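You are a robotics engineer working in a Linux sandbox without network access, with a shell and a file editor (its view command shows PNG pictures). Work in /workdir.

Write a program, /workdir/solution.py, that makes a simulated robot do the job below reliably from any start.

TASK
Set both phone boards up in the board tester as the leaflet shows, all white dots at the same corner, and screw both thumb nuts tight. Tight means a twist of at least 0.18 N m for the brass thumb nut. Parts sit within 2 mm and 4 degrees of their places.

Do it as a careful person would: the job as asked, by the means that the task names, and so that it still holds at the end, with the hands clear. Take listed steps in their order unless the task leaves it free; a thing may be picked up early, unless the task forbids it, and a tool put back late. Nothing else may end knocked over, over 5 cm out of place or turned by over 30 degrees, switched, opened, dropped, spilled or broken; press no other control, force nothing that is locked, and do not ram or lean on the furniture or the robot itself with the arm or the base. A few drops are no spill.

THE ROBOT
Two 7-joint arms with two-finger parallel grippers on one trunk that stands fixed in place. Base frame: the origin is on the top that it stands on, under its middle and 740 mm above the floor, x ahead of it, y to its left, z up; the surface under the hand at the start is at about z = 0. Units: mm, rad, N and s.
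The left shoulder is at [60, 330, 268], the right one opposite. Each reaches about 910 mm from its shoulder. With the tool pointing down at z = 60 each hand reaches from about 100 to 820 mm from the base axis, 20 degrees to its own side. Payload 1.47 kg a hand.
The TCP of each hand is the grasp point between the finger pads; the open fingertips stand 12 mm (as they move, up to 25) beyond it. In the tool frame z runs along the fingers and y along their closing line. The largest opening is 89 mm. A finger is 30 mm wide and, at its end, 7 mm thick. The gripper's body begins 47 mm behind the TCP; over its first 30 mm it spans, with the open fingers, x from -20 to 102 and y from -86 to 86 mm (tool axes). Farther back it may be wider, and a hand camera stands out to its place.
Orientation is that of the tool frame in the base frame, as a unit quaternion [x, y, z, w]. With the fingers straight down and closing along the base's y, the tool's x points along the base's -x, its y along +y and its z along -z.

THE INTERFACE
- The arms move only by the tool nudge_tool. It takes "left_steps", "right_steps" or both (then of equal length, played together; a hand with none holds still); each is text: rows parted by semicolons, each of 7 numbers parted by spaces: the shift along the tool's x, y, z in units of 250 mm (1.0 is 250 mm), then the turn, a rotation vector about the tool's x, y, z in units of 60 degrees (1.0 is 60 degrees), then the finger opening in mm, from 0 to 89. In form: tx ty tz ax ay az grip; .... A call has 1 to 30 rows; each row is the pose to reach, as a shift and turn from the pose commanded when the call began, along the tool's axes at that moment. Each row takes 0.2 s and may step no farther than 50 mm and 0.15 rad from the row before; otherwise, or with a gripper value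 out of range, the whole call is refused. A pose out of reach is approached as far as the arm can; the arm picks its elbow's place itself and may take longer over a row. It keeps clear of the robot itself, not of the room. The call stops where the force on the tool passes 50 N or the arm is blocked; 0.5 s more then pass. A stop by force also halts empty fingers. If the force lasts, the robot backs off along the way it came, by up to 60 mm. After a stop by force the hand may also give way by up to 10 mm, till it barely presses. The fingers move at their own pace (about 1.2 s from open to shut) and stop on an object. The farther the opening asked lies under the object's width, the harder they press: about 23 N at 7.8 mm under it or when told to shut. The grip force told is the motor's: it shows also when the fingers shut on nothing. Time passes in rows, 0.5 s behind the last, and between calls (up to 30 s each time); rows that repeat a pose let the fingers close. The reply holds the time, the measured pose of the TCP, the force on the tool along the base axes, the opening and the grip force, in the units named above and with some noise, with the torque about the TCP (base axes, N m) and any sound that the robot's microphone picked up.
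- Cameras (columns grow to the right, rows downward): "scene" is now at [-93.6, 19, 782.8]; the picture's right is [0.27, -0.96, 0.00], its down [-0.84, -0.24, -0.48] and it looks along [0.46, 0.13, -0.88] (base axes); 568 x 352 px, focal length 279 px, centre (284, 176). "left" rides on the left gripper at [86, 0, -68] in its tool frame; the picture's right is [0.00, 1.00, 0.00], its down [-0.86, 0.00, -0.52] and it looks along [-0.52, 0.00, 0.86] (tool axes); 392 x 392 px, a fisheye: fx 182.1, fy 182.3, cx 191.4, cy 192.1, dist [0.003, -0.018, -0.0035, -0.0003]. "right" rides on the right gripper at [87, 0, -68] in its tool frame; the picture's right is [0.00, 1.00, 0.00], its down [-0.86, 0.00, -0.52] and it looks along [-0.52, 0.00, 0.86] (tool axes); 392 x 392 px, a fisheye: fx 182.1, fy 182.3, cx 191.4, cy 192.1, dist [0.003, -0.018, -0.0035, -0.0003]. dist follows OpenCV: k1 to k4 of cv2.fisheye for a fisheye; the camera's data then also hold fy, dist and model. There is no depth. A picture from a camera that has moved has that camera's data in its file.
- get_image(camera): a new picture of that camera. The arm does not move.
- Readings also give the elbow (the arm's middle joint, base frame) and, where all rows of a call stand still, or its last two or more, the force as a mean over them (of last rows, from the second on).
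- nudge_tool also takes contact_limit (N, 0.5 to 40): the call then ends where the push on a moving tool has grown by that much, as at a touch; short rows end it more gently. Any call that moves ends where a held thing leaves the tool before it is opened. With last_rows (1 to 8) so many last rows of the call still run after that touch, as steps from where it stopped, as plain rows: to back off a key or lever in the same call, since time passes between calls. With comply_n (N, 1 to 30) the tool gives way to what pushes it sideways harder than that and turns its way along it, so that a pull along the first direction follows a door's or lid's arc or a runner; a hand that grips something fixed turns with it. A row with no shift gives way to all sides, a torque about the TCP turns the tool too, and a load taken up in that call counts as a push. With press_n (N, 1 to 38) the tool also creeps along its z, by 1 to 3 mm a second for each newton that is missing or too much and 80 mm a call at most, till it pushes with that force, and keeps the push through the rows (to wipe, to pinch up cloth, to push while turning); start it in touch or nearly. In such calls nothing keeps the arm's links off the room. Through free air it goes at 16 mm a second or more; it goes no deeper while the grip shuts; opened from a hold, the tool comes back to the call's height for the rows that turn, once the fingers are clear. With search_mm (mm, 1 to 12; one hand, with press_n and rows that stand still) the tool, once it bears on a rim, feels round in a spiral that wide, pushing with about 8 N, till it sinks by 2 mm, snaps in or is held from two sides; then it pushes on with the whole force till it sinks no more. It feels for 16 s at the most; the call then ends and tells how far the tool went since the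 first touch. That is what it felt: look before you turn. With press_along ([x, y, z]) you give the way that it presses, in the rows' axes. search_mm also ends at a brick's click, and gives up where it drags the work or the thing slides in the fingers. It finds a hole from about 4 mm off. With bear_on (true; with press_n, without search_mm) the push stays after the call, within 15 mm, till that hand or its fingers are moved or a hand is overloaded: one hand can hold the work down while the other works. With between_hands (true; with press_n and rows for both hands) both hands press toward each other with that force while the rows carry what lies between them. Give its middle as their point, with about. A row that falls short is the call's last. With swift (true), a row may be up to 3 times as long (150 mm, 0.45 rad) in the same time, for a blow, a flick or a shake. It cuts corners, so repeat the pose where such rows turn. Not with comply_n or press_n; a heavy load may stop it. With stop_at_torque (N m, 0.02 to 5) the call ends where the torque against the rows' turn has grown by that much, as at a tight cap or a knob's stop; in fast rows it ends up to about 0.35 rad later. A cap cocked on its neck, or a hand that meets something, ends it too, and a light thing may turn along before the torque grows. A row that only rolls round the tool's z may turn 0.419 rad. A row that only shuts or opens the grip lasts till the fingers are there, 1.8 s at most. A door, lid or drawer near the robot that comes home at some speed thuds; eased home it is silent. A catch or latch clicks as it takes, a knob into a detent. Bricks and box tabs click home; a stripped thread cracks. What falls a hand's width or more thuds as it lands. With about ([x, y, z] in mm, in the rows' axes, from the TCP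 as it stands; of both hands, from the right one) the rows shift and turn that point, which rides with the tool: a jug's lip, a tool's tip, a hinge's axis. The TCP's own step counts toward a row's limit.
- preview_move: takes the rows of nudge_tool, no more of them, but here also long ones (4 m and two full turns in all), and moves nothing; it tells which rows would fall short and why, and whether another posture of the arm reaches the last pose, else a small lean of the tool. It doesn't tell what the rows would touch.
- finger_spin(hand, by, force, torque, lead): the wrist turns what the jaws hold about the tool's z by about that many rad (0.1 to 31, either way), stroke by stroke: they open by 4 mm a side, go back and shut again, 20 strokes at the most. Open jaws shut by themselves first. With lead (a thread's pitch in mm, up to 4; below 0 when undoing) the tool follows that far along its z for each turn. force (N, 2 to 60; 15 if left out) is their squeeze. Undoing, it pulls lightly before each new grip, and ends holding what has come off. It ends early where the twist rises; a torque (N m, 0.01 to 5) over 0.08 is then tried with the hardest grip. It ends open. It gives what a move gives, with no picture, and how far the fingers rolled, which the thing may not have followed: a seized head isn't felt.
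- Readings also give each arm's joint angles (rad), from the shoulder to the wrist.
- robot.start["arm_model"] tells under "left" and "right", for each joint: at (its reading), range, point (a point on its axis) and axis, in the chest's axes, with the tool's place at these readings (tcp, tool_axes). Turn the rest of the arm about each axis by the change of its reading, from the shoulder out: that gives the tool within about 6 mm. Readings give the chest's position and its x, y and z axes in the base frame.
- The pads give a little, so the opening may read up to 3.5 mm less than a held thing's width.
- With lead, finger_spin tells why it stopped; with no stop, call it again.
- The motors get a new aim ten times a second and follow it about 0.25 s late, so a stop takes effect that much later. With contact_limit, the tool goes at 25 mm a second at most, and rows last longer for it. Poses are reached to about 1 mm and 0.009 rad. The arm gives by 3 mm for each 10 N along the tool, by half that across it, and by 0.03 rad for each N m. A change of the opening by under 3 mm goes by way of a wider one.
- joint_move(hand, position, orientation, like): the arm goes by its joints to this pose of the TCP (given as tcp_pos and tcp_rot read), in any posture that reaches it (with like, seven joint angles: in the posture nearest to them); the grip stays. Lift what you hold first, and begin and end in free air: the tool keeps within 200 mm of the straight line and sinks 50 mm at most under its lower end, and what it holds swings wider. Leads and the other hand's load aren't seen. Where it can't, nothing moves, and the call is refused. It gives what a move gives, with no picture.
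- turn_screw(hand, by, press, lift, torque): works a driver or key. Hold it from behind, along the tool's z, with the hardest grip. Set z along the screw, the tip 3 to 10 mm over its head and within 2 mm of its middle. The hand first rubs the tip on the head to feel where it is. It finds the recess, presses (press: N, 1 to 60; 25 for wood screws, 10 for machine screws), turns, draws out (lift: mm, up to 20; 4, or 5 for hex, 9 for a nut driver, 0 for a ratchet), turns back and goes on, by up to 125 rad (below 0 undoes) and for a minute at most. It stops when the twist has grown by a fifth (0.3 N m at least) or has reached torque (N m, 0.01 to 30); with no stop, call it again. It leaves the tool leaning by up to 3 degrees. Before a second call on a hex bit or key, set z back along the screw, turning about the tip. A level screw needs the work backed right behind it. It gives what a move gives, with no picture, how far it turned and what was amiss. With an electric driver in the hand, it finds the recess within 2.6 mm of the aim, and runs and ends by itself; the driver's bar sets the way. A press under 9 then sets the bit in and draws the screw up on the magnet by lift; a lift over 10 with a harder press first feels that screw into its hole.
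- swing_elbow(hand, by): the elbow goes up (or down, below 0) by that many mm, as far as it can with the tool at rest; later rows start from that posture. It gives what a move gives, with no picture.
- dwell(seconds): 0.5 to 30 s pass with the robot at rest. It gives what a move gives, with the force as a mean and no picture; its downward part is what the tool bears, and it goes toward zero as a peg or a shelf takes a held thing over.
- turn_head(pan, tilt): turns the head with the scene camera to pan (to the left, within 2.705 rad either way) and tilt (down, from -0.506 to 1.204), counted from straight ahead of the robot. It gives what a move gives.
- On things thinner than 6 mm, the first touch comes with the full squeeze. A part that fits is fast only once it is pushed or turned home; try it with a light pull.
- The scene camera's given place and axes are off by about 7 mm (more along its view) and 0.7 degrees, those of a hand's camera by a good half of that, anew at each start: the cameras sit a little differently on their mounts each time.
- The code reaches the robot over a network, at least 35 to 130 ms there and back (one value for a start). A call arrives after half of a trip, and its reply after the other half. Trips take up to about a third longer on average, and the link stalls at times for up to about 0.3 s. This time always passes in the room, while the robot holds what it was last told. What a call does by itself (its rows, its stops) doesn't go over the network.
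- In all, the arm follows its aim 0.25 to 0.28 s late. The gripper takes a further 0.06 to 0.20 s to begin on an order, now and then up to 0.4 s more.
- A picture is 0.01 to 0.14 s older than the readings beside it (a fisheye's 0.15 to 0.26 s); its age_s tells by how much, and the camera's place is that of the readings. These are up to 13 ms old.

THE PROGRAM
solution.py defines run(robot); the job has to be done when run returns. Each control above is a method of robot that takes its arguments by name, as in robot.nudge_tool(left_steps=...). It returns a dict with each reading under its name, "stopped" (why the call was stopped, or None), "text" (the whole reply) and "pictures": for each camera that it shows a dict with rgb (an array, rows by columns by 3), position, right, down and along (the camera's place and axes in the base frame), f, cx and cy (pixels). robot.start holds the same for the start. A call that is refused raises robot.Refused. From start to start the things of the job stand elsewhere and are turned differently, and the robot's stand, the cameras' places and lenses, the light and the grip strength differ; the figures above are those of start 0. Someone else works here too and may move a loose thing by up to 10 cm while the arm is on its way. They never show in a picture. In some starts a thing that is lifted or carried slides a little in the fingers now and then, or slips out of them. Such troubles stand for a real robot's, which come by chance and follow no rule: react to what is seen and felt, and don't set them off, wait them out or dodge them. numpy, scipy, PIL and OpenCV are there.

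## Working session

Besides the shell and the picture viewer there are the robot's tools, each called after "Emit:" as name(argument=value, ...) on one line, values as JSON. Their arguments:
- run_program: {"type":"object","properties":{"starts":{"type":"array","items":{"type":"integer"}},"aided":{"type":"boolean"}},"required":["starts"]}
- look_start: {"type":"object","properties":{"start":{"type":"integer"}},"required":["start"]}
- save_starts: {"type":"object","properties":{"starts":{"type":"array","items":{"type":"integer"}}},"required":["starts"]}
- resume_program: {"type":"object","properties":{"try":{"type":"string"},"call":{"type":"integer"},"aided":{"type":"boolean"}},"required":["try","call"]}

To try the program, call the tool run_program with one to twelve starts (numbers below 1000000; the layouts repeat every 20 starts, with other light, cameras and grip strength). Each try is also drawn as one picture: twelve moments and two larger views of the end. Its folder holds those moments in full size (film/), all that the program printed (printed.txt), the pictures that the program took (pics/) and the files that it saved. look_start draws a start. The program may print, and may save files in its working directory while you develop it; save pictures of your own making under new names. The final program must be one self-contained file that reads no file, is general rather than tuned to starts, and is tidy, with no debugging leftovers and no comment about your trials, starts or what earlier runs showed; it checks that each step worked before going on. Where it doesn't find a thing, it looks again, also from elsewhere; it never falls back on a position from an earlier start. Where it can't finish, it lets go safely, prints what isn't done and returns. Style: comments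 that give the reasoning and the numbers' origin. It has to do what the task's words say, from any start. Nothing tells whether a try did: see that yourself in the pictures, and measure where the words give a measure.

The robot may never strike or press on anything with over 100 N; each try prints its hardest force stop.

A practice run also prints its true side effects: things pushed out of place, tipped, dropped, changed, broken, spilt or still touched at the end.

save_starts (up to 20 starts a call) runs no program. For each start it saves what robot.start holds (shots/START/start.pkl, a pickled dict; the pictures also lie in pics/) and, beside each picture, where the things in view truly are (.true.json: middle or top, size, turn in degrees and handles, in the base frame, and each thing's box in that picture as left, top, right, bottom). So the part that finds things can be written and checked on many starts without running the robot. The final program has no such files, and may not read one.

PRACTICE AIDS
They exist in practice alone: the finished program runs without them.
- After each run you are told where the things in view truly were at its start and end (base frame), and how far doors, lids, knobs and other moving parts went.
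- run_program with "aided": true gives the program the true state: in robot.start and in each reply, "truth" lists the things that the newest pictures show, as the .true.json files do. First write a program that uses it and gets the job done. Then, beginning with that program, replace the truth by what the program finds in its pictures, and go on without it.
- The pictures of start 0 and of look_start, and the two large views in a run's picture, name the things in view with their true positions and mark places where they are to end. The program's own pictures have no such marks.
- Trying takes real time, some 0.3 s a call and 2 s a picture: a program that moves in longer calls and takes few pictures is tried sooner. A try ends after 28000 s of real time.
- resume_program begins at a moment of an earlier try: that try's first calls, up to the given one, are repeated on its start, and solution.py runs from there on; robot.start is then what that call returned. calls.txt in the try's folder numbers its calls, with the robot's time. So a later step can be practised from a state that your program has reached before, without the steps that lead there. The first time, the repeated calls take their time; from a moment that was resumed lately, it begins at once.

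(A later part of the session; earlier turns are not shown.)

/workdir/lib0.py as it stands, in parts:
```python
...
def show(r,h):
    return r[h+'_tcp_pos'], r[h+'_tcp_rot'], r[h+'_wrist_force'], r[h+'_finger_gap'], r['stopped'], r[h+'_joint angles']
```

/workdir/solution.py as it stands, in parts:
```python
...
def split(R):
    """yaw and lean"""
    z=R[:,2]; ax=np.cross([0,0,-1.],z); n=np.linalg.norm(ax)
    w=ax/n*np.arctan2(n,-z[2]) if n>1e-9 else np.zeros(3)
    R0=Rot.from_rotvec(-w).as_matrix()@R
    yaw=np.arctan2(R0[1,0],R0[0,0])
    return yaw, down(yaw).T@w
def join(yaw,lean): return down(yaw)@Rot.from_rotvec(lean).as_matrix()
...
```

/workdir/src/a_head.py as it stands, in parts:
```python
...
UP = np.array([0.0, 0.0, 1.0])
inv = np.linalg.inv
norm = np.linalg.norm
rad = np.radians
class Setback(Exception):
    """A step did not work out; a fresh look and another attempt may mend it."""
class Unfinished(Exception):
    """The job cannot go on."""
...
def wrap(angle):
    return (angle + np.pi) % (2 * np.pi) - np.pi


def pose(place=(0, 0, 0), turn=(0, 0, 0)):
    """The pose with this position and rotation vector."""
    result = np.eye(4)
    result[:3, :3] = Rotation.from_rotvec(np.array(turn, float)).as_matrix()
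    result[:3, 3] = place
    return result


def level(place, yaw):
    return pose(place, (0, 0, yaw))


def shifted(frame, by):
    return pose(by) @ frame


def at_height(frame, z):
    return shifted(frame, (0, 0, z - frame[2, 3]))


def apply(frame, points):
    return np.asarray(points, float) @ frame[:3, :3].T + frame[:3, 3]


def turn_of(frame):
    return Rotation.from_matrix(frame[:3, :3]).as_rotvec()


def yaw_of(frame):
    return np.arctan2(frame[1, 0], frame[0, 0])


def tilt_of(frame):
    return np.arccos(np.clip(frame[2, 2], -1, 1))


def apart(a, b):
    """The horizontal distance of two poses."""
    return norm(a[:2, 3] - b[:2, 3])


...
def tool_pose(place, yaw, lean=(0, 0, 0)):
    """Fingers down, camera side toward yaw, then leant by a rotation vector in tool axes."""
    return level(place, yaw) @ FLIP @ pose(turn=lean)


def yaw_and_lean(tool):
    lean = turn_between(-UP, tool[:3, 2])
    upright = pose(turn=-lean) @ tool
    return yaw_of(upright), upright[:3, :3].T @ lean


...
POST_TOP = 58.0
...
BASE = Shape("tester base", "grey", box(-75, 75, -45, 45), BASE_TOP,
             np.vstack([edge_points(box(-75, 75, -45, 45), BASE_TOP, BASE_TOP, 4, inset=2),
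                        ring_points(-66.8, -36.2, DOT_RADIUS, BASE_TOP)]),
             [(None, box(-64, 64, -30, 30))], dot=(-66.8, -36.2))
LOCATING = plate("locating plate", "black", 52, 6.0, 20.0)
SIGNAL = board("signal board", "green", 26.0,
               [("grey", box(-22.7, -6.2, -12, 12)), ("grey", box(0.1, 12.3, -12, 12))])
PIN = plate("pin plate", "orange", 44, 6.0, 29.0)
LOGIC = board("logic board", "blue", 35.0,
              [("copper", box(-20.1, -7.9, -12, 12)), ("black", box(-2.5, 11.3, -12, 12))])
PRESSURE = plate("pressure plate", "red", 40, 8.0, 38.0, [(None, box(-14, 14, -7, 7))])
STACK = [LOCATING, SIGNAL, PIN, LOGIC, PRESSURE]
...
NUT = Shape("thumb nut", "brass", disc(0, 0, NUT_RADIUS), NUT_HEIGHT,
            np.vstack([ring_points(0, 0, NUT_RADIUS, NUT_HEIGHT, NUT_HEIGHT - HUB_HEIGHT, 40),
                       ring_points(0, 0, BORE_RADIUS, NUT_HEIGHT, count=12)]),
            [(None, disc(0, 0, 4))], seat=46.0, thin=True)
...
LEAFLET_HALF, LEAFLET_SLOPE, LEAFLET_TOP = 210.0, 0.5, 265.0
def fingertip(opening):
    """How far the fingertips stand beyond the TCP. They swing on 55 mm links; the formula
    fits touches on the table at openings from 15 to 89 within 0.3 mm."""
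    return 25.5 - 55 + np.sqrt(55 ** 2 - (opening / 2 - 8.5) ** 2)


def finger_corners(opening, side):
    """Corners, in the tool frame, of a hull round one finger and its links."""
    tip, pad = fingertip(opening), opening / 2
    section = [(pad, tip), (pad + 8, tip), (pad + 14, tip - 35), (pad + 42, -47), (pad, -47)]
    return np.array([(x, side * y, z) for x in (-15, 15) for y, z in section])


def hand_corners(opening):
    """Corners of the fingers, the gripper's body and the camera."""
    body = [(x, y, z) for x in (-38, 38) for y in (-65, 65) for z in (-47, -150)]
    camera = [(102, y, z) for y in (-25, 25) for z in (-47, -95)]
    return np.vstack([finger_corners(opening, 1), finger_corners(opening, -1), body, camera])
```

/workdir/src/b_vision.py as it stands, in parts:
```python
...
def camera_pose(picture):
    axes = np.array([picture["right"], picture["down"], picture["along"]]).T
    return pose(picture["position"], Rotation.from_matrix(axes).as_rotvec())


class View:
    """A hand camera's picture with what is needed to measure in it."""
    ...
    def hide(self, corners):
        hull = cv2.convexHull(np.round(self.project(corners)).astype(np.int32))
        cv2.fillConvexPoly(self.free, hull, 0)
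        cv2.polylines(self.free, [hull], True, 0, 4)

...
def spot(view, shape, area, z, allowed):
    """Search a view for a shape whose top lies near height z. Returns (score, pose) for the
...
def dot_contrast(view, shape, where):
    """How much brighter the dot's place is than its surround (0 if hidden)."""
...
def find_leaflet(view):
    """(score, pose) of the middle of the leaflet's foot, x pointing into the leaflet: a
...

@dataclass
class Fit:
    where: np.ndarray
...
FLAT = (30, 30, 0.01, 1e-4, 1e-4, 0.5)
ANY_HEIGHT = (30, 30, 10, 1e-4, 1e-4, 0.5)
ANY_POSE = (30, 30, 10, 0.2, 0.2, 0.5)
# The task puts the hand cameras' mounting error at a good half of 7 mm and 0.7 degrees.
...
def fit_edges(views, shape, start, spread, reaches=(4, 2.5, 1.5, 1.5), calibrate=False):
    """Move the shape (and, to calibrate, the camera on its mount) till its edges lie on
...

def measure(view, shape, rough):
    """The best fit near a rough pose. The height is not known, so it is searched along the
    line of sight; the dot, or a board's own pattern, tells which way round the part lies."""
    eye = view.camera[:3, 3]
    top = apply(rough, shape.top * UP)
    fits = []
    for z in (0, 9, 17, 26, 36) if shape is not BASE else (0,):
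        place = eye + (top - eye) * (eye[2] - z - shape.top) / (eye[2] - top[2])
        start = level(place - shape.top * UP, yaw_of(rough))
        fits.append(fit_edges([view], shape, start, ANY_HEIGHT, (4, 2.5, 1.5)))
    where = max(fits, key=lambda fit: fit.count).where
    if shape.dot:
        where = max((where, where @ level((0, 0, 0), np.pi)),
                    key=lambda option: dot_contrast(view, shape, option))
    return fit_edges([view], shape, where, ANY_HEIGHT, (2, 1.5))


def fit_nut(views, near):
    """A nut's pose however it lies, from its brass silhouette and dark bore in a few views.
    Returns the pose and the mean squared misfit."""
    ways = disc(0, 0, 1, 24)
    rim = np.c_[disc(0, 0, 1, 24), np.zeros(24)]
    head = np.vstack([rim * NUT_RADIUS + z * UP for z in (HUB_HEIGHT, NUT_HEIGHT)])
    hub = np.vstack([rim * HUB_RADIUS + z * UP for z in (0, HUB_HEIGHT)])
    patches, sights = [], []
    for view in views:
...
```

View /workdir/tmp/a.png

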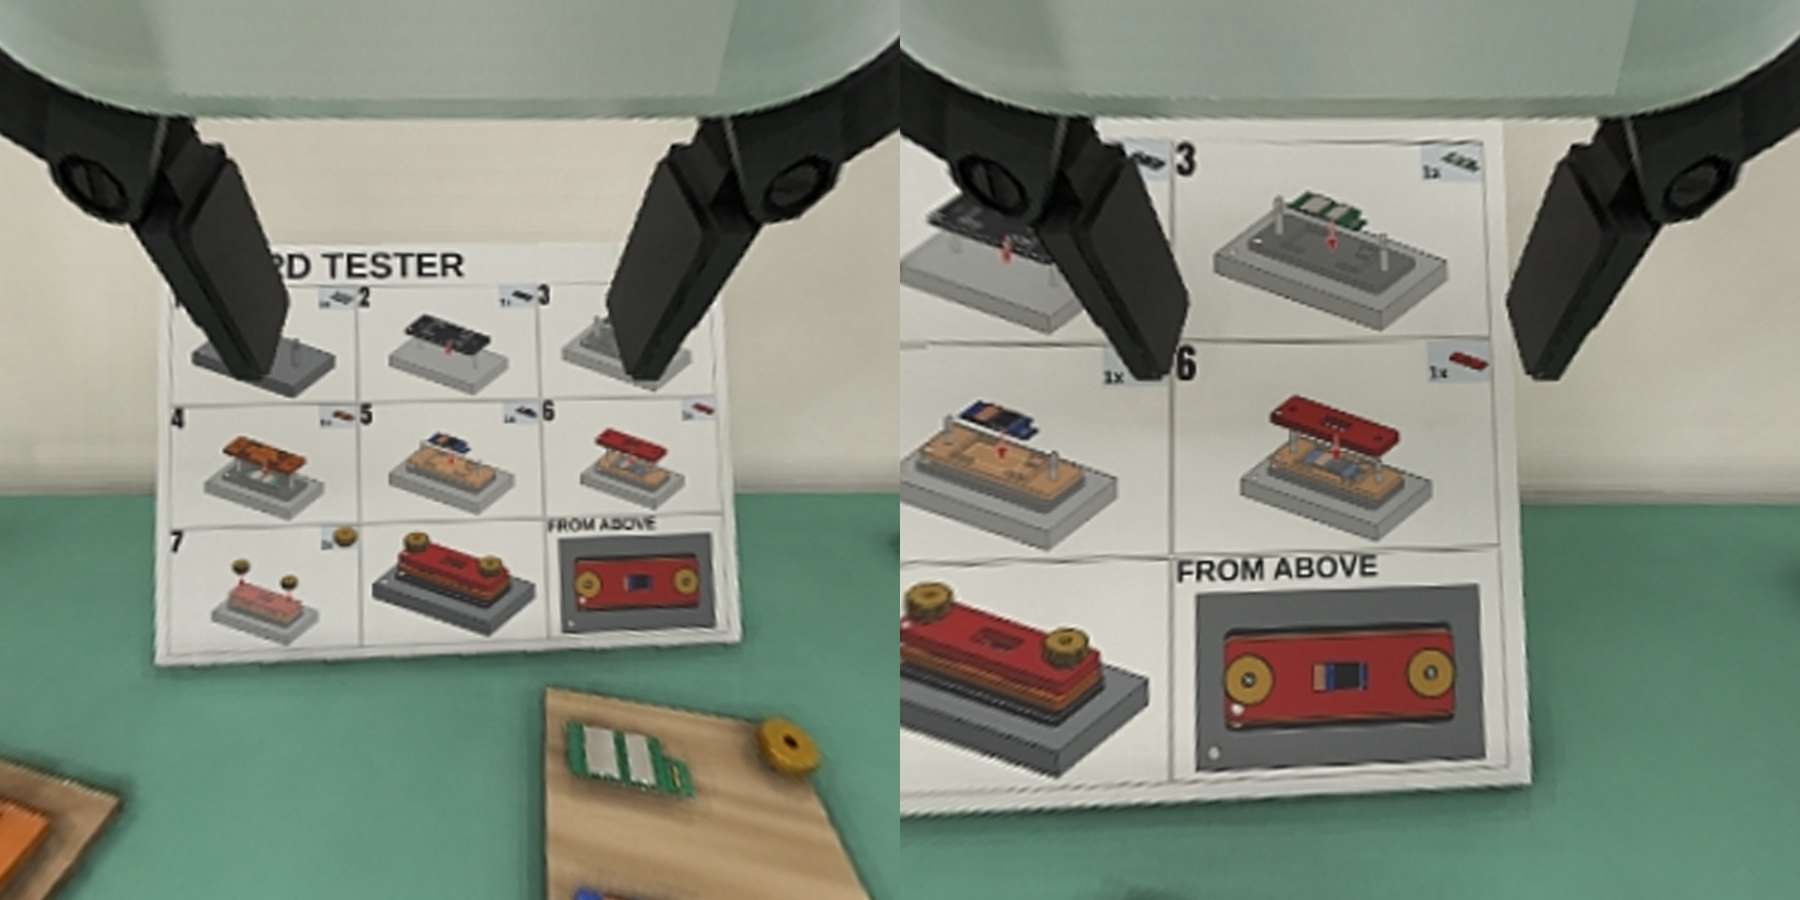

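```bash
cd /workdir; cat > src/c_arm.py <<'E'

# ---------------------------------------------------------------------------- moving

OPEN = 89.0
# With the TCP this high, fingertips and load pass 5 mm over a nut that sits on a post's tip.
TRAVEL_HEIGHT = 108.0
TOUCH = 4.0     # N; well over the force reading's noise, and harmless to a bare board


def line(start, end, turn=None, stride=40.0, swing=0.12):
    """Tool poses from start to end, a stride and a swing apart at most. These stay a fifth
    under a row's limits. The yaw changes by turn, or else the short way round."""
    (yaw, lean), (end_yaw, end_lean) = yaw_and_lean(start), yaw_and_lean(end)
    turn = wrap(end_yaw - yaw) if turn is None else turn
    shift = end[:3, 3] - start[:3, 3]
    count = int(max(norm(shift) / stride, np.hypot(turn, norm(end_lean - lean)) / swing)) + 1
    return [tool_pose(start[:3, 3] + shift * s, yaw + turn * s, lean + (end_lean - lean) * s)
            for s in np.arange(1, count + 1) / count]


class Arm:
    """One arm with its hand and camera. Every move starts from the measured pose."""

    def __init__(self, robot, side):
        self.robot, self.side = robot, side
        self.sign = 1 if side == "left" else -1
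        self.shoulder = np.array([60.0, 330.0 * self.sign])
        self.reply = robot.start
        self.opening = OPEN
        self.mount = inv(self.tool) @ camera_pose(robot.start["pictures"][side])
        self.correction = np.eye(4)
        self.calibrated = False
        self.leaflet = None

    def reading(self, name):
        return self.reply[f"{self.side}_{name}"]

    @property
    def tool(self):
        turn = Rotation.from_quat(self.reading("tcp_rot")).as_rotvec()
        return pose(self.reading("tcp_pos"), turn)

    @property
    def gap(self):
        return self.reading("finger_gap")

    def view(self, picture):
        return View(picture, self.mount, self.correction, self.gap)

    def look(self):
        self.play([self.tool])      # a picture is up to 0.26 s old: let the arm come to rest
        return self.view(self.robot.get_image(camera=self.side)["pictures"][self.side])

    def rows(self, poses):
        steps = [inv(self.tool) @ item for item in poses]
        rows = [(*step[:3, 3] / 250, *turn_of(step) / rad(60), self.opening) for step in steps]
        return {f"{self.side}_steps": ";".join(" ".join(f"{value:.6f}" for value in row)
                                               for row in rows)}

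    def play(self, poses, **options):
        """Run through the poses; returns why the robot stopped early, or None. Twenty rows
        a call keep each call's turn under half a circle."""
        for first in range(0, len(poses), 20):
            batch = poses[first:first + 20]
            self.reply = self.robot.nudge_tool(**self.rows(batch), **options)
            if self.reply["stopped"]:
                return self.reply["stopped"]
            miss = inv(self.tool) @ batch[-1]
            if norm(miss[:3, 3]) > 9 or norm(turn_of(miss)) > 0.028:
                return "it fell short"
        return None

    def move(self, poses):
        reason = self.play(poses)
        if reason:
            raise Setback(f"the {self.side} arm stopped: {reason}")

    def grip(self, opening):
        self.opening = float(np.clip(opening, 0, OPEN))
        self.play([self.tool])

    def rise(self, z=TRAVEL_HEIGHT, stride=15.0):
        if self.tool[2, 3] < z - 2:
            self.move(line(self.tool, at_height(self.tool, z), stride=stride))

    def feel(self, end, limit=TOUCH):
        """Creep to a pose and tell whether something was touched. At 1.5 mm a row the stop's
        delay of 0.25 s adds 2 mm, which the arm's give turns into 6 N."""
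        return bool(self.play(line(self.tool, end, stride=1.5), contact_limit=limit))

    def approach(self, end, heights):
        """Come down to a pose by way of these heights over it. The joints stick by about a
        millimetre; each stage takes out what the one before left, while they are moving."""
        for height in heights:
            self.move(line(self.tool, shifted(end, height * UP), stride=12.0))

    def clearance(self, tool, opening=OPEN):
        """The room between the hand and the leaflet, which is too light to be felt."""
        x, y, z = apply(inv(self.leaflet) @ tool, hand_corners(opening)).T
        in_front = (LEAFLET_SLOPE * z - x).min() / np.hypot(1, LEAFLET_SLOPE)
        # Its ends are found less well than its foot: 30 mm are added there.
        return max(in_front, y.min() - LEAFLET_HALF - 30, -y.max() - LEAFLET_HALF - 30,
                   z.min() - LEAFLET_TOP)

    def bearing(self, tool):
        return np.arctan2(*(tool[:2, 3] - self.shoulder)[::-1])

    def twist(self, tool):
        """About what the last joint reads at this pose; it ends at 175 degrees either way."""
        return wrap(yaw_and_lean(tool)[0] - self.bearing(tool))

    def route(self, end):
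        """Up, across and down to a pose, high enough to clear the leaflet and turning the way
        that the wrist allows. Returns the legs as (from, to, turn), or None if out of reach."""
        start = self.tool
        short = wrap(yaw_and_lean(end)[0] - yaw_and_lean(start)[0])
        wrist = (self.sign * self.reading("joint angles")[6]
                 - wrap(self.bearing(end) - self.bearing(start)))
        for turn in sorted((short, short - 2 * np.pi * np.sign(short)),
                           key=lambda turn: abs(wrist + turn)):
            if abs(wrist + turn) > rad(240):    # more than the elbow could make up for
                continue
            for z in np.arange(TRAVEL_HEIGHT, 330, 20):
                up, over = (at_height(item, max(z, item[2, 3])) for item in (start, end))
                if all(self.clearance(item) > 20 for item in line(up, over, turn)):
                    break
            legs = [(start, up, None), (up, over, turn), (over, end, None)]
            poses = [item for leg in legs for item in line(*leg, stride=150, swing=0.6)]
            if "every row is in reach" in self.robot.preview_move(**self.rows(poses))["text"]:
                return legs
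        return None

    def travel(self, end):
        legs = self.route(end)
        if legs is None:
            raise Setback(f"the {self.side} arm cannot get there")
        self.move([item for leg in legs for item in line(*leg, stride=30)])
E
cat > src/dev.py <<'E'

# ---- dev hooks
import pickle, time, os, traceback
np.set_printoptions(precision=2, suppress=True, linewidth=170)
DEV = dict(n=0, truth={}, t=0.0, t0=time.time(), robot=None)
def desc(T): return '[%.2f %.2f %.2f] yaw %.2f tilt %.1f' % (*T[:3, 3], np.degrees(yaw_of(T)), np.degrees(tilt_of(T)))
def tdesc(T):
    y, l = yaw_and_lean(T)
    return '[%.1f %.1f %.1f] yaw %.1f lean %s' % (*T[:3, 3], np.degrees(y), np.degrees(l[:2]).round(1))
def log(*a): print('%6.1f' % DEV['t'], *a, flush=True)
class Spy:
    def __init__(s, r): s.r = r; s.start = r.start; s.Refused = r.Refused; s.calls = 0
    def __getattr__(s, name):
        f = getattr(s.r, name)
        def g(**kw):
            rep = f(**kw); s.calls += 1
            DEV['t'] = rep.get('t', DEV['t'])
            if name == 'get_image' and rep.get('truth'): DEV['truth'] = rep['truth']
            if name in ('finger_spin', 'swing_elbow', 'joint_move'):
                log('#%d' % s.calls, name, kw, '\n      ' + ' | '.join(l for l in rep['text'].split('\n') if not l.startswith(('chest', 'head', 'right' if kw['hand'] == 'left' else 'left'))))
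            elif name == 'nudge_tool':
                extra = [l for l in rep['text'].split('\n') if not l.startswith(('chest', 'head', 'right', 'left', 't:'))]
                if extra and not (len(extra) == 1 and 'changed by as much' in extra[0]): log('#%d' % s.calls, 'TEXT', extra)
            elif name == 'preview_move' and 'every row' not in rep['text']:
                log('   preview:', rep['text'][:230].replace('\n', ' '))
            return rep
        return g
_look = Arm.look
def look(self):
    v = _look(self); DEV['n'] += 1; v.n = DEV['n']
    pickle.dump(dict(pic=v.lens, mount=self.mount, correction=self.correction, gap=self.gap, truth=DEV['truth']), open('v_%03d.pkl' % v.n, 'wb'))
    log('#%d' % self.robot.calls, 'look', v.n, self.side, tdesc(v.tool), 'j7 %.0f' % np.degrees(self.reading('joint angles')[6]), 'elbow z %.0f' % self.reading('elbow')[2])
    return v
Arm.look = look
_feel = Arm.feel
def feel(self, end, *a, **k):
    start = self.tool; r = _feel(self, end, *a, **k)
    log('#%d' % self.robot.calls, '  feel from', start[:3, 3] - end[:3, 3], 'TOUCH' if r else 'free', 'miss', self.tool[:3, 3] - end[:3, 3], 'rot', np.degrees(turn_of(self.tool @ inv(end))), 'z %.1f' % self.tool[2, 3], 'F', self.reading('wrist_force'), 'gap', self.gap)
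    return r
Arm.feel = feel
_grip = Arm.grip
def grip(self, o):
    _grip(self, o); log('  grip %.1f' % o, 'gap', self.gap, 'force', self.reading('finger_force'), 'F', self.reading('wrist_force'), 'z %.1f' % self.tool[2, 3])
Arm.grip = grip
def truth_of(shape, near):
    c = [t for t in DEV['truth'] or [] if shape.name in t['name']]
    if not c: return ''
    t = min(c, key=lambda t: norm(np.array(t['centre'][:2]) - near[:2, 3]))
    return 'TRUE %s yaw %s tilt %s z %s' % (t['centre'][:2], t['yaw'], t['tilt'], t['foot_top_z'])
_depth = [0]
def logged(name):
    f = globals()[name]
    def g(*a, **k):
        _depth[0] += 1
        try: r = f(*a, **k)
        finally: _depth[0] -= 1
        if _depth[0] == 0:
            sh = a[1] if isinstance(a[1], Shape) else NUT
            if isinstance(r, Fit):
                log('  ', name, sh.name, desc(r.where), 'q %.2f n %d' % (r.quality, r.count), truth_of(sh, r.where), ('corr %s %s' % (r.correction[:3, 3], np.degrees(turn_of(r.correction)))) if k.get('calibrate') else '')
            elif name == 'spot':
                log('  ', name, sh.name, ['%.2f %s' % (sc, w[:2, 3]) for sc, w in r])
            elif name == 'fit_nut':
                log('  ', name, desc(r[0]), 'axis', r[0][:3, 2], 'misfit %.4f' % r[1], truth_of(NUT, r[0]))
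        return r
    globals()[name] = g
for _n in ('fit_edges', 'measure', 'spot', 'fit_nut', 'measure_held'):
    if _n in globals(): logged(_n)
_setback = Setback.__init__
def setback(self, *a): _setback(self, *a); log('SETBACK', *a)
Setback.__init__ = setback
_run = run
def run(robot):
    spy = Spy(robot)
    try: (experiment if 'experiment' in globals() else _run)(spy)
    except Exception: print(traceback.format_exc())
    log('END real %.0f s, calls %d, looks %d' % (time.time() - DEV['t0'], spy.calls, DEV['n']))
E
cat > build.sh <<'E'
#!/bin/sh
# ./build.sh [dev [experiment.py]]
cd /workdir
cat src/a_head.py src/b_vision.py src/c_arm.py src/d_job.py > solution.py
[ "$1" = dev ] && cat src/dev.py >> solution.py
[ -n "$2" ] && cat "$2" >> solution.py
python3 -m py_compile solution.py && echo built
E
chmod +x build.sh; grep -h -m3 -i "reach" runs/00[56]*/printed.txt | head; head -20 runs/006_start17/calls.txt | cut -c1-200
```

```text
7 pressure plate 119 -101.0 left hand would fall short: row 2, 3 (row 2: the arm would meet the robot's body; short by 35.0 mm and 0.262 rad; no clear posture reaches the last pose from here)
7 pressure plate 119 79.0 left hand would fall short: row 2, 3 (row 2: the arm would meet the robot's body; short by 44.0 mm and 0.262 rad; no clear posture reaches the last pose from here)
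7 locating plate 204 -101.0 every row is in reach
left hand out of reach, approached as far as the arm can: row 1
1 4.6 s nudge_tool
2 5.8 s nudge_tool
3 8.8 s nudge_tool
4 10.1 s nudge_tool
5 14.7 s nudge_tool
6 15.9 s nudge_tool
7 17.1 s nudge_tool
8 17.2 s get_image
9 18.2 s nudge_tool
10 19.8 s nudge_tool
11 20.9 s nudge_tool
12 21.0 s get_image
13 22.0 s nudge_tool
14 26.6 s nudge_tool
15 30.0 s nudge_tool
16 31.2 s nudge_tool
17 31.2 s get_image
18 32.2 s nudge_tool
19 34.8 s nudge_tool
20 36.0 s nudge_tool
```

```bash
cd /workdir; python3 - <<'E'
s=open('src/b_vision.py').read()
a=s.index('def measure(view'); b=s.index('def fit_nut')
s=s[:a]+'''def best_fit(view, shape, starts, spread):
    return max((fit_edges([view], shape, start, spread, (4, 2.5, 1.5)) for start in starts),
               key=lambda fit: fit.count)


def measure(view, shape, rough):
    """The best fit near a rough pose: lying flat if that fits, else leaning on something.
    The dot, or a board's own pattern, tells which way round a part lies."""
    along = [rough @ pose((x, 0, 0)) for x in (0, -3, 3)]
    fit = best_fit(view, shape, along, ANY_HEIGHT)
    if fit.quality < 0.8 and shape in STACK:
        leans = [fit.where @ pose(turn=(x, y, 0)) for x in (-0.25, 0, 0.25) for y in (-0.2, 0, 0.2)]
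        leaning = best_fit(view, shape, leans, ANY_POSE)
        fit = leaning if leaning.count > 1.15 * fit.count else fit
    if shape.dot:
        options = (fit.where, fit.where @ level((0, 0, 0), np.pi))
        contrasts = [dot_contrast(view, shape, option) for option in options]
        if abs(contrasts[0] - contrasts[1]) < 0.08:
            return Fit(fit.where, 0.0, 0, np.eye(4))
        spread = ANY_POSE if tilt_of(fit.where) > 0.01 else ANY_HEIGHT
        fit = fit_edges([view], shape, options[np.argmax(contrasts)], spread, (2, 1.5))
    return fit


def measure_held(view, shape, expected):
    """The fit of a part in the hand, which may have slid or swung between the pads."""
    fit = fit_edges([view], shape, expected, IN_HAND)
    if fit.quality < 0.85:
        slides = [view.tool @ pose((x, 0, z), (0, swing, 0)) @ inv(view.tool) @ expected
                  for x in (-8, -4, 0, 4, 8) for z in (0, 3) for swing in (-0.12, 0, 0.12)]
        slid = best_fit(view, shape, slides, ANY_POSE)
        fit = slid if slid.count > 1.1 * fit.count else fit
    return fit


'''+s[b:]
s=s.replace('''ANY_POSE = (30''','''IN_HAND = (5, 2, 2, 0.005, 0.02, 0.02)
ANY_POSE = (30''')
open('src/b_vision.py','w').write(s)
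s=open('src/a_head.py').read()
s=s.replace('@dataclass\nclass Shape','@dataclass(eq=False)\nclass Shape')
s=s.replace('''    return np.vstack([finger_corners(opening, 1), finger_corners(opening, -1), body, camera])''','''    return np.vstack([finger_corners(opening, 1), finger_corners(opening, -1), body, camera])''')
s=s.replace('for z in (-47, -150)]','for z in (-47, -250)]')
open('src/a_head.py','w').write(s)
s=open('src/c_arm.py').read()
s=s.replace('''# With the TCP this high, fingertips and load pass 5 mm over a nut that sits on a post's tip.
TRAVEL_HEIGHT = 108.0''','''HOVER = 100.0   # with the TCP this high, fingertips and load pass 10 mm over the posts''')
s=s.replace('TRAVEL_HEIGHT','HOVER')
open('src/c_arm.py','w').write(s)
E
cat > src/d_job.py <<'E'

# ---------------------------------------------------------------------------- the job

BENCH = (70, 660, -380, 590)    # x and y limits of what the hands can work on
REACH = 700.0                   # from the shoulder, with the fingers down
SUPPORT = {LOCATING: BASE, SIGNAL: LOCATING, PIN: BASE, LOGIC: PIN, PRESSURE: BASE, NUT: BASE}


def grips(shape):
    """(cost, tool pose in the part's frame): across the width, from either end. The
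    fingertips end 1 mm over a plate's underside, so that the plate seats first, and 1 mm
    under a board's, so that they hold its whole edge. Off-centre and leaning grips are for a
    plate so near an arm's own foot that the wrist has no room over it."""
    ways = [(0, 0)] if shape.thin else [(x, lean) for x in (0, -22, -44) for lean in (0, 15, 30, 45)]
    for yaw in (0, np.pi):
        for offset, lean in ways:
            z = (-1 if shape.thin else 1) + 15 * np.sin(rad(lean))
            tips = tool_pose((offset * np.cos(yaw), 0, z), yaw, (0, rad(lean), 0))
            yield abs(offset) / 8 + lean / 5, tips @ pose((0, 0, -fingertip(shape.width)))


def viewpoint(arm, tool, where, shape):
    """The hovering pose, turned like this tool pose, that has the camera over the thing:
    from there its outline is a clean silhouette and the fingers hide little of it."""
    camera = apply(inv(where), (tool @ arm.mount)[:3, 3])[:2]
    limit = np.minimum(shape.outline.max(0), (50, 15))
    shift = where[:3, :2] @ (np.clip(camera, -limit, limit) - camera)
    return at_height(shifted(tool, shift), max(HOVER, tool[2, 3] + 25))


class Job:
    def __init__(self, robot):
        self.arms = [Arm(robot, "left"), Arm(robot, "right")]
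        self.arm = None
        self.overviews = [arm.view(robot.start["pictures"][arm.side]) for arm in self.arms]
        self.leaflet = None
        self.tester = None
        self.last_seen = {}

    # ------------------------------------------------------------------------ finding

    def locate_leaflet(self, views):
        score, where = max((find_leaflet(view) for view in views), key=lambda item: item[0])
        self.leaflet = where
        for arm in self.arms:
            arm.leaflet = where

    def allowed(self, places):
        """On the bench, and not where the leaflet's own drawings would show."""
        x, y, _ = np.moveaxis(apply(inv(self.leaflet), places), -1, 0)
        return (~((x > -5) & (np.abs(y) < LEAFLET_HALF + 15 + x))
                & (places[..., 0] > BENCH[0]) & (places[..., 0] < BENCH[1])
                & (places[..., 1] > BENCH[2]) & (places[..., 1] < BENCH[3]))

    def sightings(self, shape):
        if shape in self.last_seen:
            yield self.last_seen[shape]
        found = [item for view in self.overviews
                 for item in spot(view, shape, BENCH, 20, self.allowed)]
        for score, where in sorted(found, key=lambda item: -item[0]):
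            if score > 0.25:
                yield where

    def examine(self, view, shape, near):
        x, y, z = near[:3, 3]
        heights = (0,) if shape is BASE else sorted((0, 17, 33), key=lambda h: abs(h - z))
        for height in heights:
            area = (x - 140, x + 140, y - 140, y + 140)
            found = spot(view, shape, area, height + shape.top, self.allowed)
            for _, rough in sorted((item for item in found if item[0] > 0.25), key=lambda item: apart(item[1], near)):
                fit = measure(view, shape, rough)
                if fit.good:
                    return fit.where
        raise Setback(f"the {shape.name} is not where it was seen")

    # ------------------------------------------------------------------------ the arms

    def park(self, arm):
        rest = tool_pose((300, 480 * arm.sign, 280), np.pi / 2 * -arm.sign)
        if apart(arm.tool, rest) > 30:
            arm.travel(rest)

    def choose(self, options, arms=None):
        """Of options(arm), a list of (cost, tool poses), the cheapest that an arm can do."""
        for arm in arms or self.arms:
            ranked = []
            for cost, poses in options(arm):
                room = min(arm.clearance(item) for item in poses)
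                if room < 6 or max(norm(item[:2, 3] - arm.shoulder) for item in poses) > REACH:
                    continue
                twist = max(abs(arm.twist(item)) for item in poses)
                ranked.append((cost + max(30 - room, 0) / 4 + max(twist - 1.9, 0) * 3, poses))
            for _, poses in sorted(ranked, key=lambda item: item[0]):
                if arm is not self.arm:
                    self.park(self.arms[arm is self.arms[0]])
                    self.arm = arm
                if all(arm.route(item) for item in poses):
                    return poses
        raise Setback("no hand can get there")

    def calibrate(self, rough):
        """Find the camera's true place on the hand from views of the tester from all round."""
        def stations(turn, z):
            def options(arm):
                for lean in (10, 25):
                    for more in (0, -0.5, 0.5, -1, 1):
                        tool = tool_pose(rough[:3, 3], arm.bearing(rough) + turn + more, (0, rad(lean), 0))
                        yield abs(more) * 3 + lean / 10, [at_height(viewpoint(arm, tool, rough, BASE), z)]
            return options
        views = []
        for turn, z in ((1.8, 200), (1.8, HOVER), (0, HOVER), (-1.8, HOVER)):
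            station, = self.choose(stations(turn * self.arm.sign, z), [self.arm])
            self.arm.travel(station)
            views.append(self.arm.look())
            if len(views) == 1:
                rough = self.examine(views[0], BASE, rough)
        fit = fit_edges(views, BASE, at_height(rough, 0), FLAT, (8, 5, 3, 2, 1.5, 1.5), calibrate=True)
        if fit.quality < 0.75:
            raise Setback("the views of the tester do not agree")
        self.arm.correction = self.arm.correction @ fit.correction
        self.arm.calibrated = True
        self.tester = fit.where

    # ------------------------------------------------------------------------ the stack

    def seat(self, shape):
        return self.tester @ pose(shape.seat * UP)

    def measure_support(self, view, shape):
        support = SUPPORT[shape]
        fit = fit_edges([view], support, self.seat(support), ANY_HEIGHT)
        if not fit.good:
            raise Setback(f"the {support.name} is not where it was")
        return fit.where @ pose(-support.seat * UP)

    def close_in(self, shape):
        for where in self.sightings(shape):
            try:
                view = None
                for _ in range(4):
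                    def options(arm):
                        for cost, grip in grips(shape):
                            take, put = where @ grip, self.seat(shape) @ grip
                            yield cost, [take, viewpoint(arm, take, where, shape), put, viewpoint(arm, put, self.tester, SUPPORT[shape])]
                    take, station, _, _ = self.choose(options)
                    if view is not None:
                        step = inv(self.arm.tool) @ station
                        if norm(step[:3, 3]) < 25 and norm(turn_of(step)) < 0.25:
                            return where, take
                    self.arm.travel(station)
                    view = self.arm.look()
                    where = self.last_seen[shape] = self.examine(view, shape, where)
            except Setback:
                continue
        raise Unfinished(f"the {shape.name} was not found")

    def take(self, shape, where, tool):
        arm = self.arm
        arm.grip(shape.width + 14)
        arm.move(line(arm.tool, shifted(tool, 40 * UP)))
        arm.approach(tool, (22, 14))
        if arm.feel(tool) and arm.tool[2, 3] > tool[2, 3] + 2.5:
            raise Setback(f"the fingers met something on the way to the {shape.name}")
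        arm.grip(shape.width - 8)
        if abs(arm.gap - shape.width + 1) > 3.5:
            raise Setback(f"the fingers did not close on the {shape.name}")
        held = inv(arm.tool) @ where
        arm.rise()
        return held

    def put(self, shape, held):
        arm = self.arm
        arm.travel(viewpoint(arm, self.seat(shape) @ inv(held), self.tester, SUPPORT[shape]))
        view = arm.look()
        fit = measure_held(view, shape, view.tool @ held)
        log('held', desc(inv(view.tool @ held) @ fit.where))
        held = inv(view.tool) @ fit.where
        view.hide(apply(fit.where, np.vstack([np.c_[shape.outline, np.full(len(shape.outline), z)] for z in (0, shape.top)])))
        stack = self.measure_support(view, shape)
        target = stack @ pose(shape.seat * UP) @ inv(held)
        entry = 3 if shape.thin else POST_TOP - shape.seat
        arm.move(line(arm.tool, at_height(target, arm.tool[2, 3])))
        for h in ((14, 9, 5) if shape.thin else (9, 6, 3)):
            arm.approach(target, (entry + h,))
            log('  miss', arm.tool[:3, 3] - target[:3, 3] - (entry + h) * UP, np.degrees(turn_of(arm.tool @ inv(target))))
        arm.feel(shifted(target, (entry - 3) * UP))
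        arm.feel(at_height(arm.tool, target[2, 3] - 6))
        log('SEAT', shape.name, 'stack z %.2f' % stack[2, 3], 'part at', desc(inv(stack) @ arm.tool @ held))
        arm.grip(shape.width + 10)
        arm.rise()
        arm.grip(OPEN)
        arm.travel(viewpoint(arm, target, stack, SUPPORT[shape]))
        view = arm.look()
        stack = self.measure_support(view, shape)
        fit = fit_edges([view], shape, stack @ pose(shape.seat * UP), ANY_POSE)
        log('CHECK', desc(inv(stack) @ fit.where))

    def run(self):
        self.locate_leaflet(self.overviews)
        self.park(self.arms[1])
        self.arm = self.arms[0]
        self.calibrate(next(self.sightings(BASE)))
        for shape in STACK:
            where, tool = self.close_in(shape)
            self.put(shape, self.take(shape, where, tool))


def run(robot):
    Job(robot).run()
E
./build.sh dev
```

```text
built
```

Emit:
run_program(starts=[0], aided=true)

```text
start 0: the program ran to its end; ended at 186 s after 199 calls; force stops 0; side effects: lt logic is still touched; picture: runs/007_start0/film.png
truly, at the start (base frame, mm): tester base middle [256.0, 22.0, 29.0], turned 85.0 degrees; locating plate middle [370.0, 289.0, 22.0], turned -103.0 degrees; signal board middle [489.0, -83.0, 19.0], turned -101.0 degrees; pin plate middle [453.0, 270.0, 22.0], turned -103.0 degrees; logic board middle [418.0, -69.0, 19.0], turned -101.0 degrees; pressure plate middle [287.0, 308.0, 21.0], turned -103.0 degrees; brass thumb nut middle [241.0, -213.0, 8.0], turned -54.0 degrees; brass thumb nut middle [493.0, -173.0, 17.0], turned -91.0 degrees; board rest middle [448.0, -103.0, 9.0], turned -101.0 degrees; plate rest middle [370.0, 289.0, 9.0], turned -103.0 degrees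; board tester leaflet middle [659.0, 14.0, 133.0], turned -88.0 degrees
truly, at the end (base frame, mm): tester base middle [256.0, 22.0, 29.0], turned 85.0 degrees; locating plate middle [256.0, 22.0, 25.0], turned 85.0 degrees; pin plate middle [257.0, 23.0, 36.0], turned 85.0 degrees; logic board middle [422.0, -70.0, 19.0], turned -100.0 degrees; pressure plate middle [287.0, 308.0, 21.0], turned -103.0 degrees; brass thumb nut middle [241.0, -213.0, 8.0], turned -54.0 degrees; brass thumb nut middle [493.0, -173.0, 17.0], turned -91.0 degrees; board rest middle [449.0, -104.0, 9.0], turned -101.0 degrees; board tester leaflet middle [659.0, 14.0, 133.0], turned -88.0 degrees; plate rest middle [370.0, 289.0, 9.0], turned -103.0 degrees
4 left [253.8 -13.7 100.7] yaw 84.9 lean [-0.3  0.1] j7 -161 elbow z 281
 162.7    fit_edges tester base [257.39 22.24 0.19] yaw 84.49 tilt 0.0 q 0.99 n 125 TRUE [256.0, 22.0] yaw 85.0 tilt 0 z [0.0, 58.0] 
 162.7    fit_edges pin plate [257.10 22.98 34.17] yaw 84.48 tilt 7.9 q 0.89 n 101 TRUE [257.0, 23.0] yaw 85.0 tilt 3 z [28.0, 43.0] 
 162.7 CHECK [0.71 0.35 33.97] yaw -0.01 tilt 7.9
 162.7    spot logic board ['0.45 [410. -66.]']
 162.7    spot logic board ['0.29 [418. -76.]']
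 162.7    preview: left hand would fall short: row 7, 8, 9, 10, 11, 12, 13 (row 7: joint 7 at its end (1 is at the shoulder); short by 8.0 mm and 2.88 rad; another posture of the arm reaches the last pose)
 162.7    preview: left hand would fall short: row 2, 3, 4 (row 2: joint 7 at its end (1 is at the shoulder); short by 4.0 mm and 0.0 rad; another posture of the arm reaches the last pose)
 176.2 #187 look 15 left [424.3 -13.6 100.3] yaw -104.9 lean [-0.1  0.1] j7 -16 elbow z 323
 176.2    spot logic board ['0.58 [418. -70.]']
 176.2    measure logic board [418.02 -69.75 18.36] yaw -100.68 tilt 0.0 q 0.85 n 94 TRUE [418.0, -69.0] yaw -101.0 tilt 0 z [17.0, 20.0] 
 176.2    preview: left hand would fall short: row 7, 8 (row 7: joint 7 at its end (1 is at the shoulder); short by 1.0 mm and 0.227 rad; another posture of the arm reaches the last pose)
 176.2    preview: left hand would fall short: row 7, 8 (row 7: joint 7 at its end (1 is at the shoulder); short by 5.0 mm and 0.227 rad; another posture of the arm reaches the last pose)
 178.8   grip 40.0 gap 40.0 force 0.1 F [0.0, -0.4, 0.2] z 99.9
 184.1 #198   feel from [ 0.08 -0.55 14.53] free miss [0.68 0.75 0.33] rot [-0.22  0.26 -0.2 ] z 43.0 F [0.7, 0.3, -0.2] gap 40.0
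 185.8   grip 18.0 gap 16.9 force 0.0 F [-0.8, 0.2, 4.2] z 44.8
 185.8 SETBACK the fingers did not close on the logic board
Traceback (most recent call last):
  File "solution.py", line 1019, in run
    try: (experiment if 'experiment' in globals() else _run)(spy)
         ~~~~~~~~~~~~~~~~~~~~~~~~~~~~~~~~~~~~~~~~~~~~~~~~~~~^^^^^
  File "solution.py", line 944, in run
    Job(robot).run()
    ~~~~~~~~~~~~~~^^
  File "solution.py", line 940, in run
    self.put(shape, self.take(shape, where, tool))
                    ~~~~~~~~~^^^^^^^^^^^^^^^^^^^^
  File "solution.py", line 901, in take
    raise Setback(f"the fingers did not close on the {shape.name}")
<run_path>.Setback: the fingers did not close on the logic board

 185.8 END real 248 s, calls 199, looks 15
```

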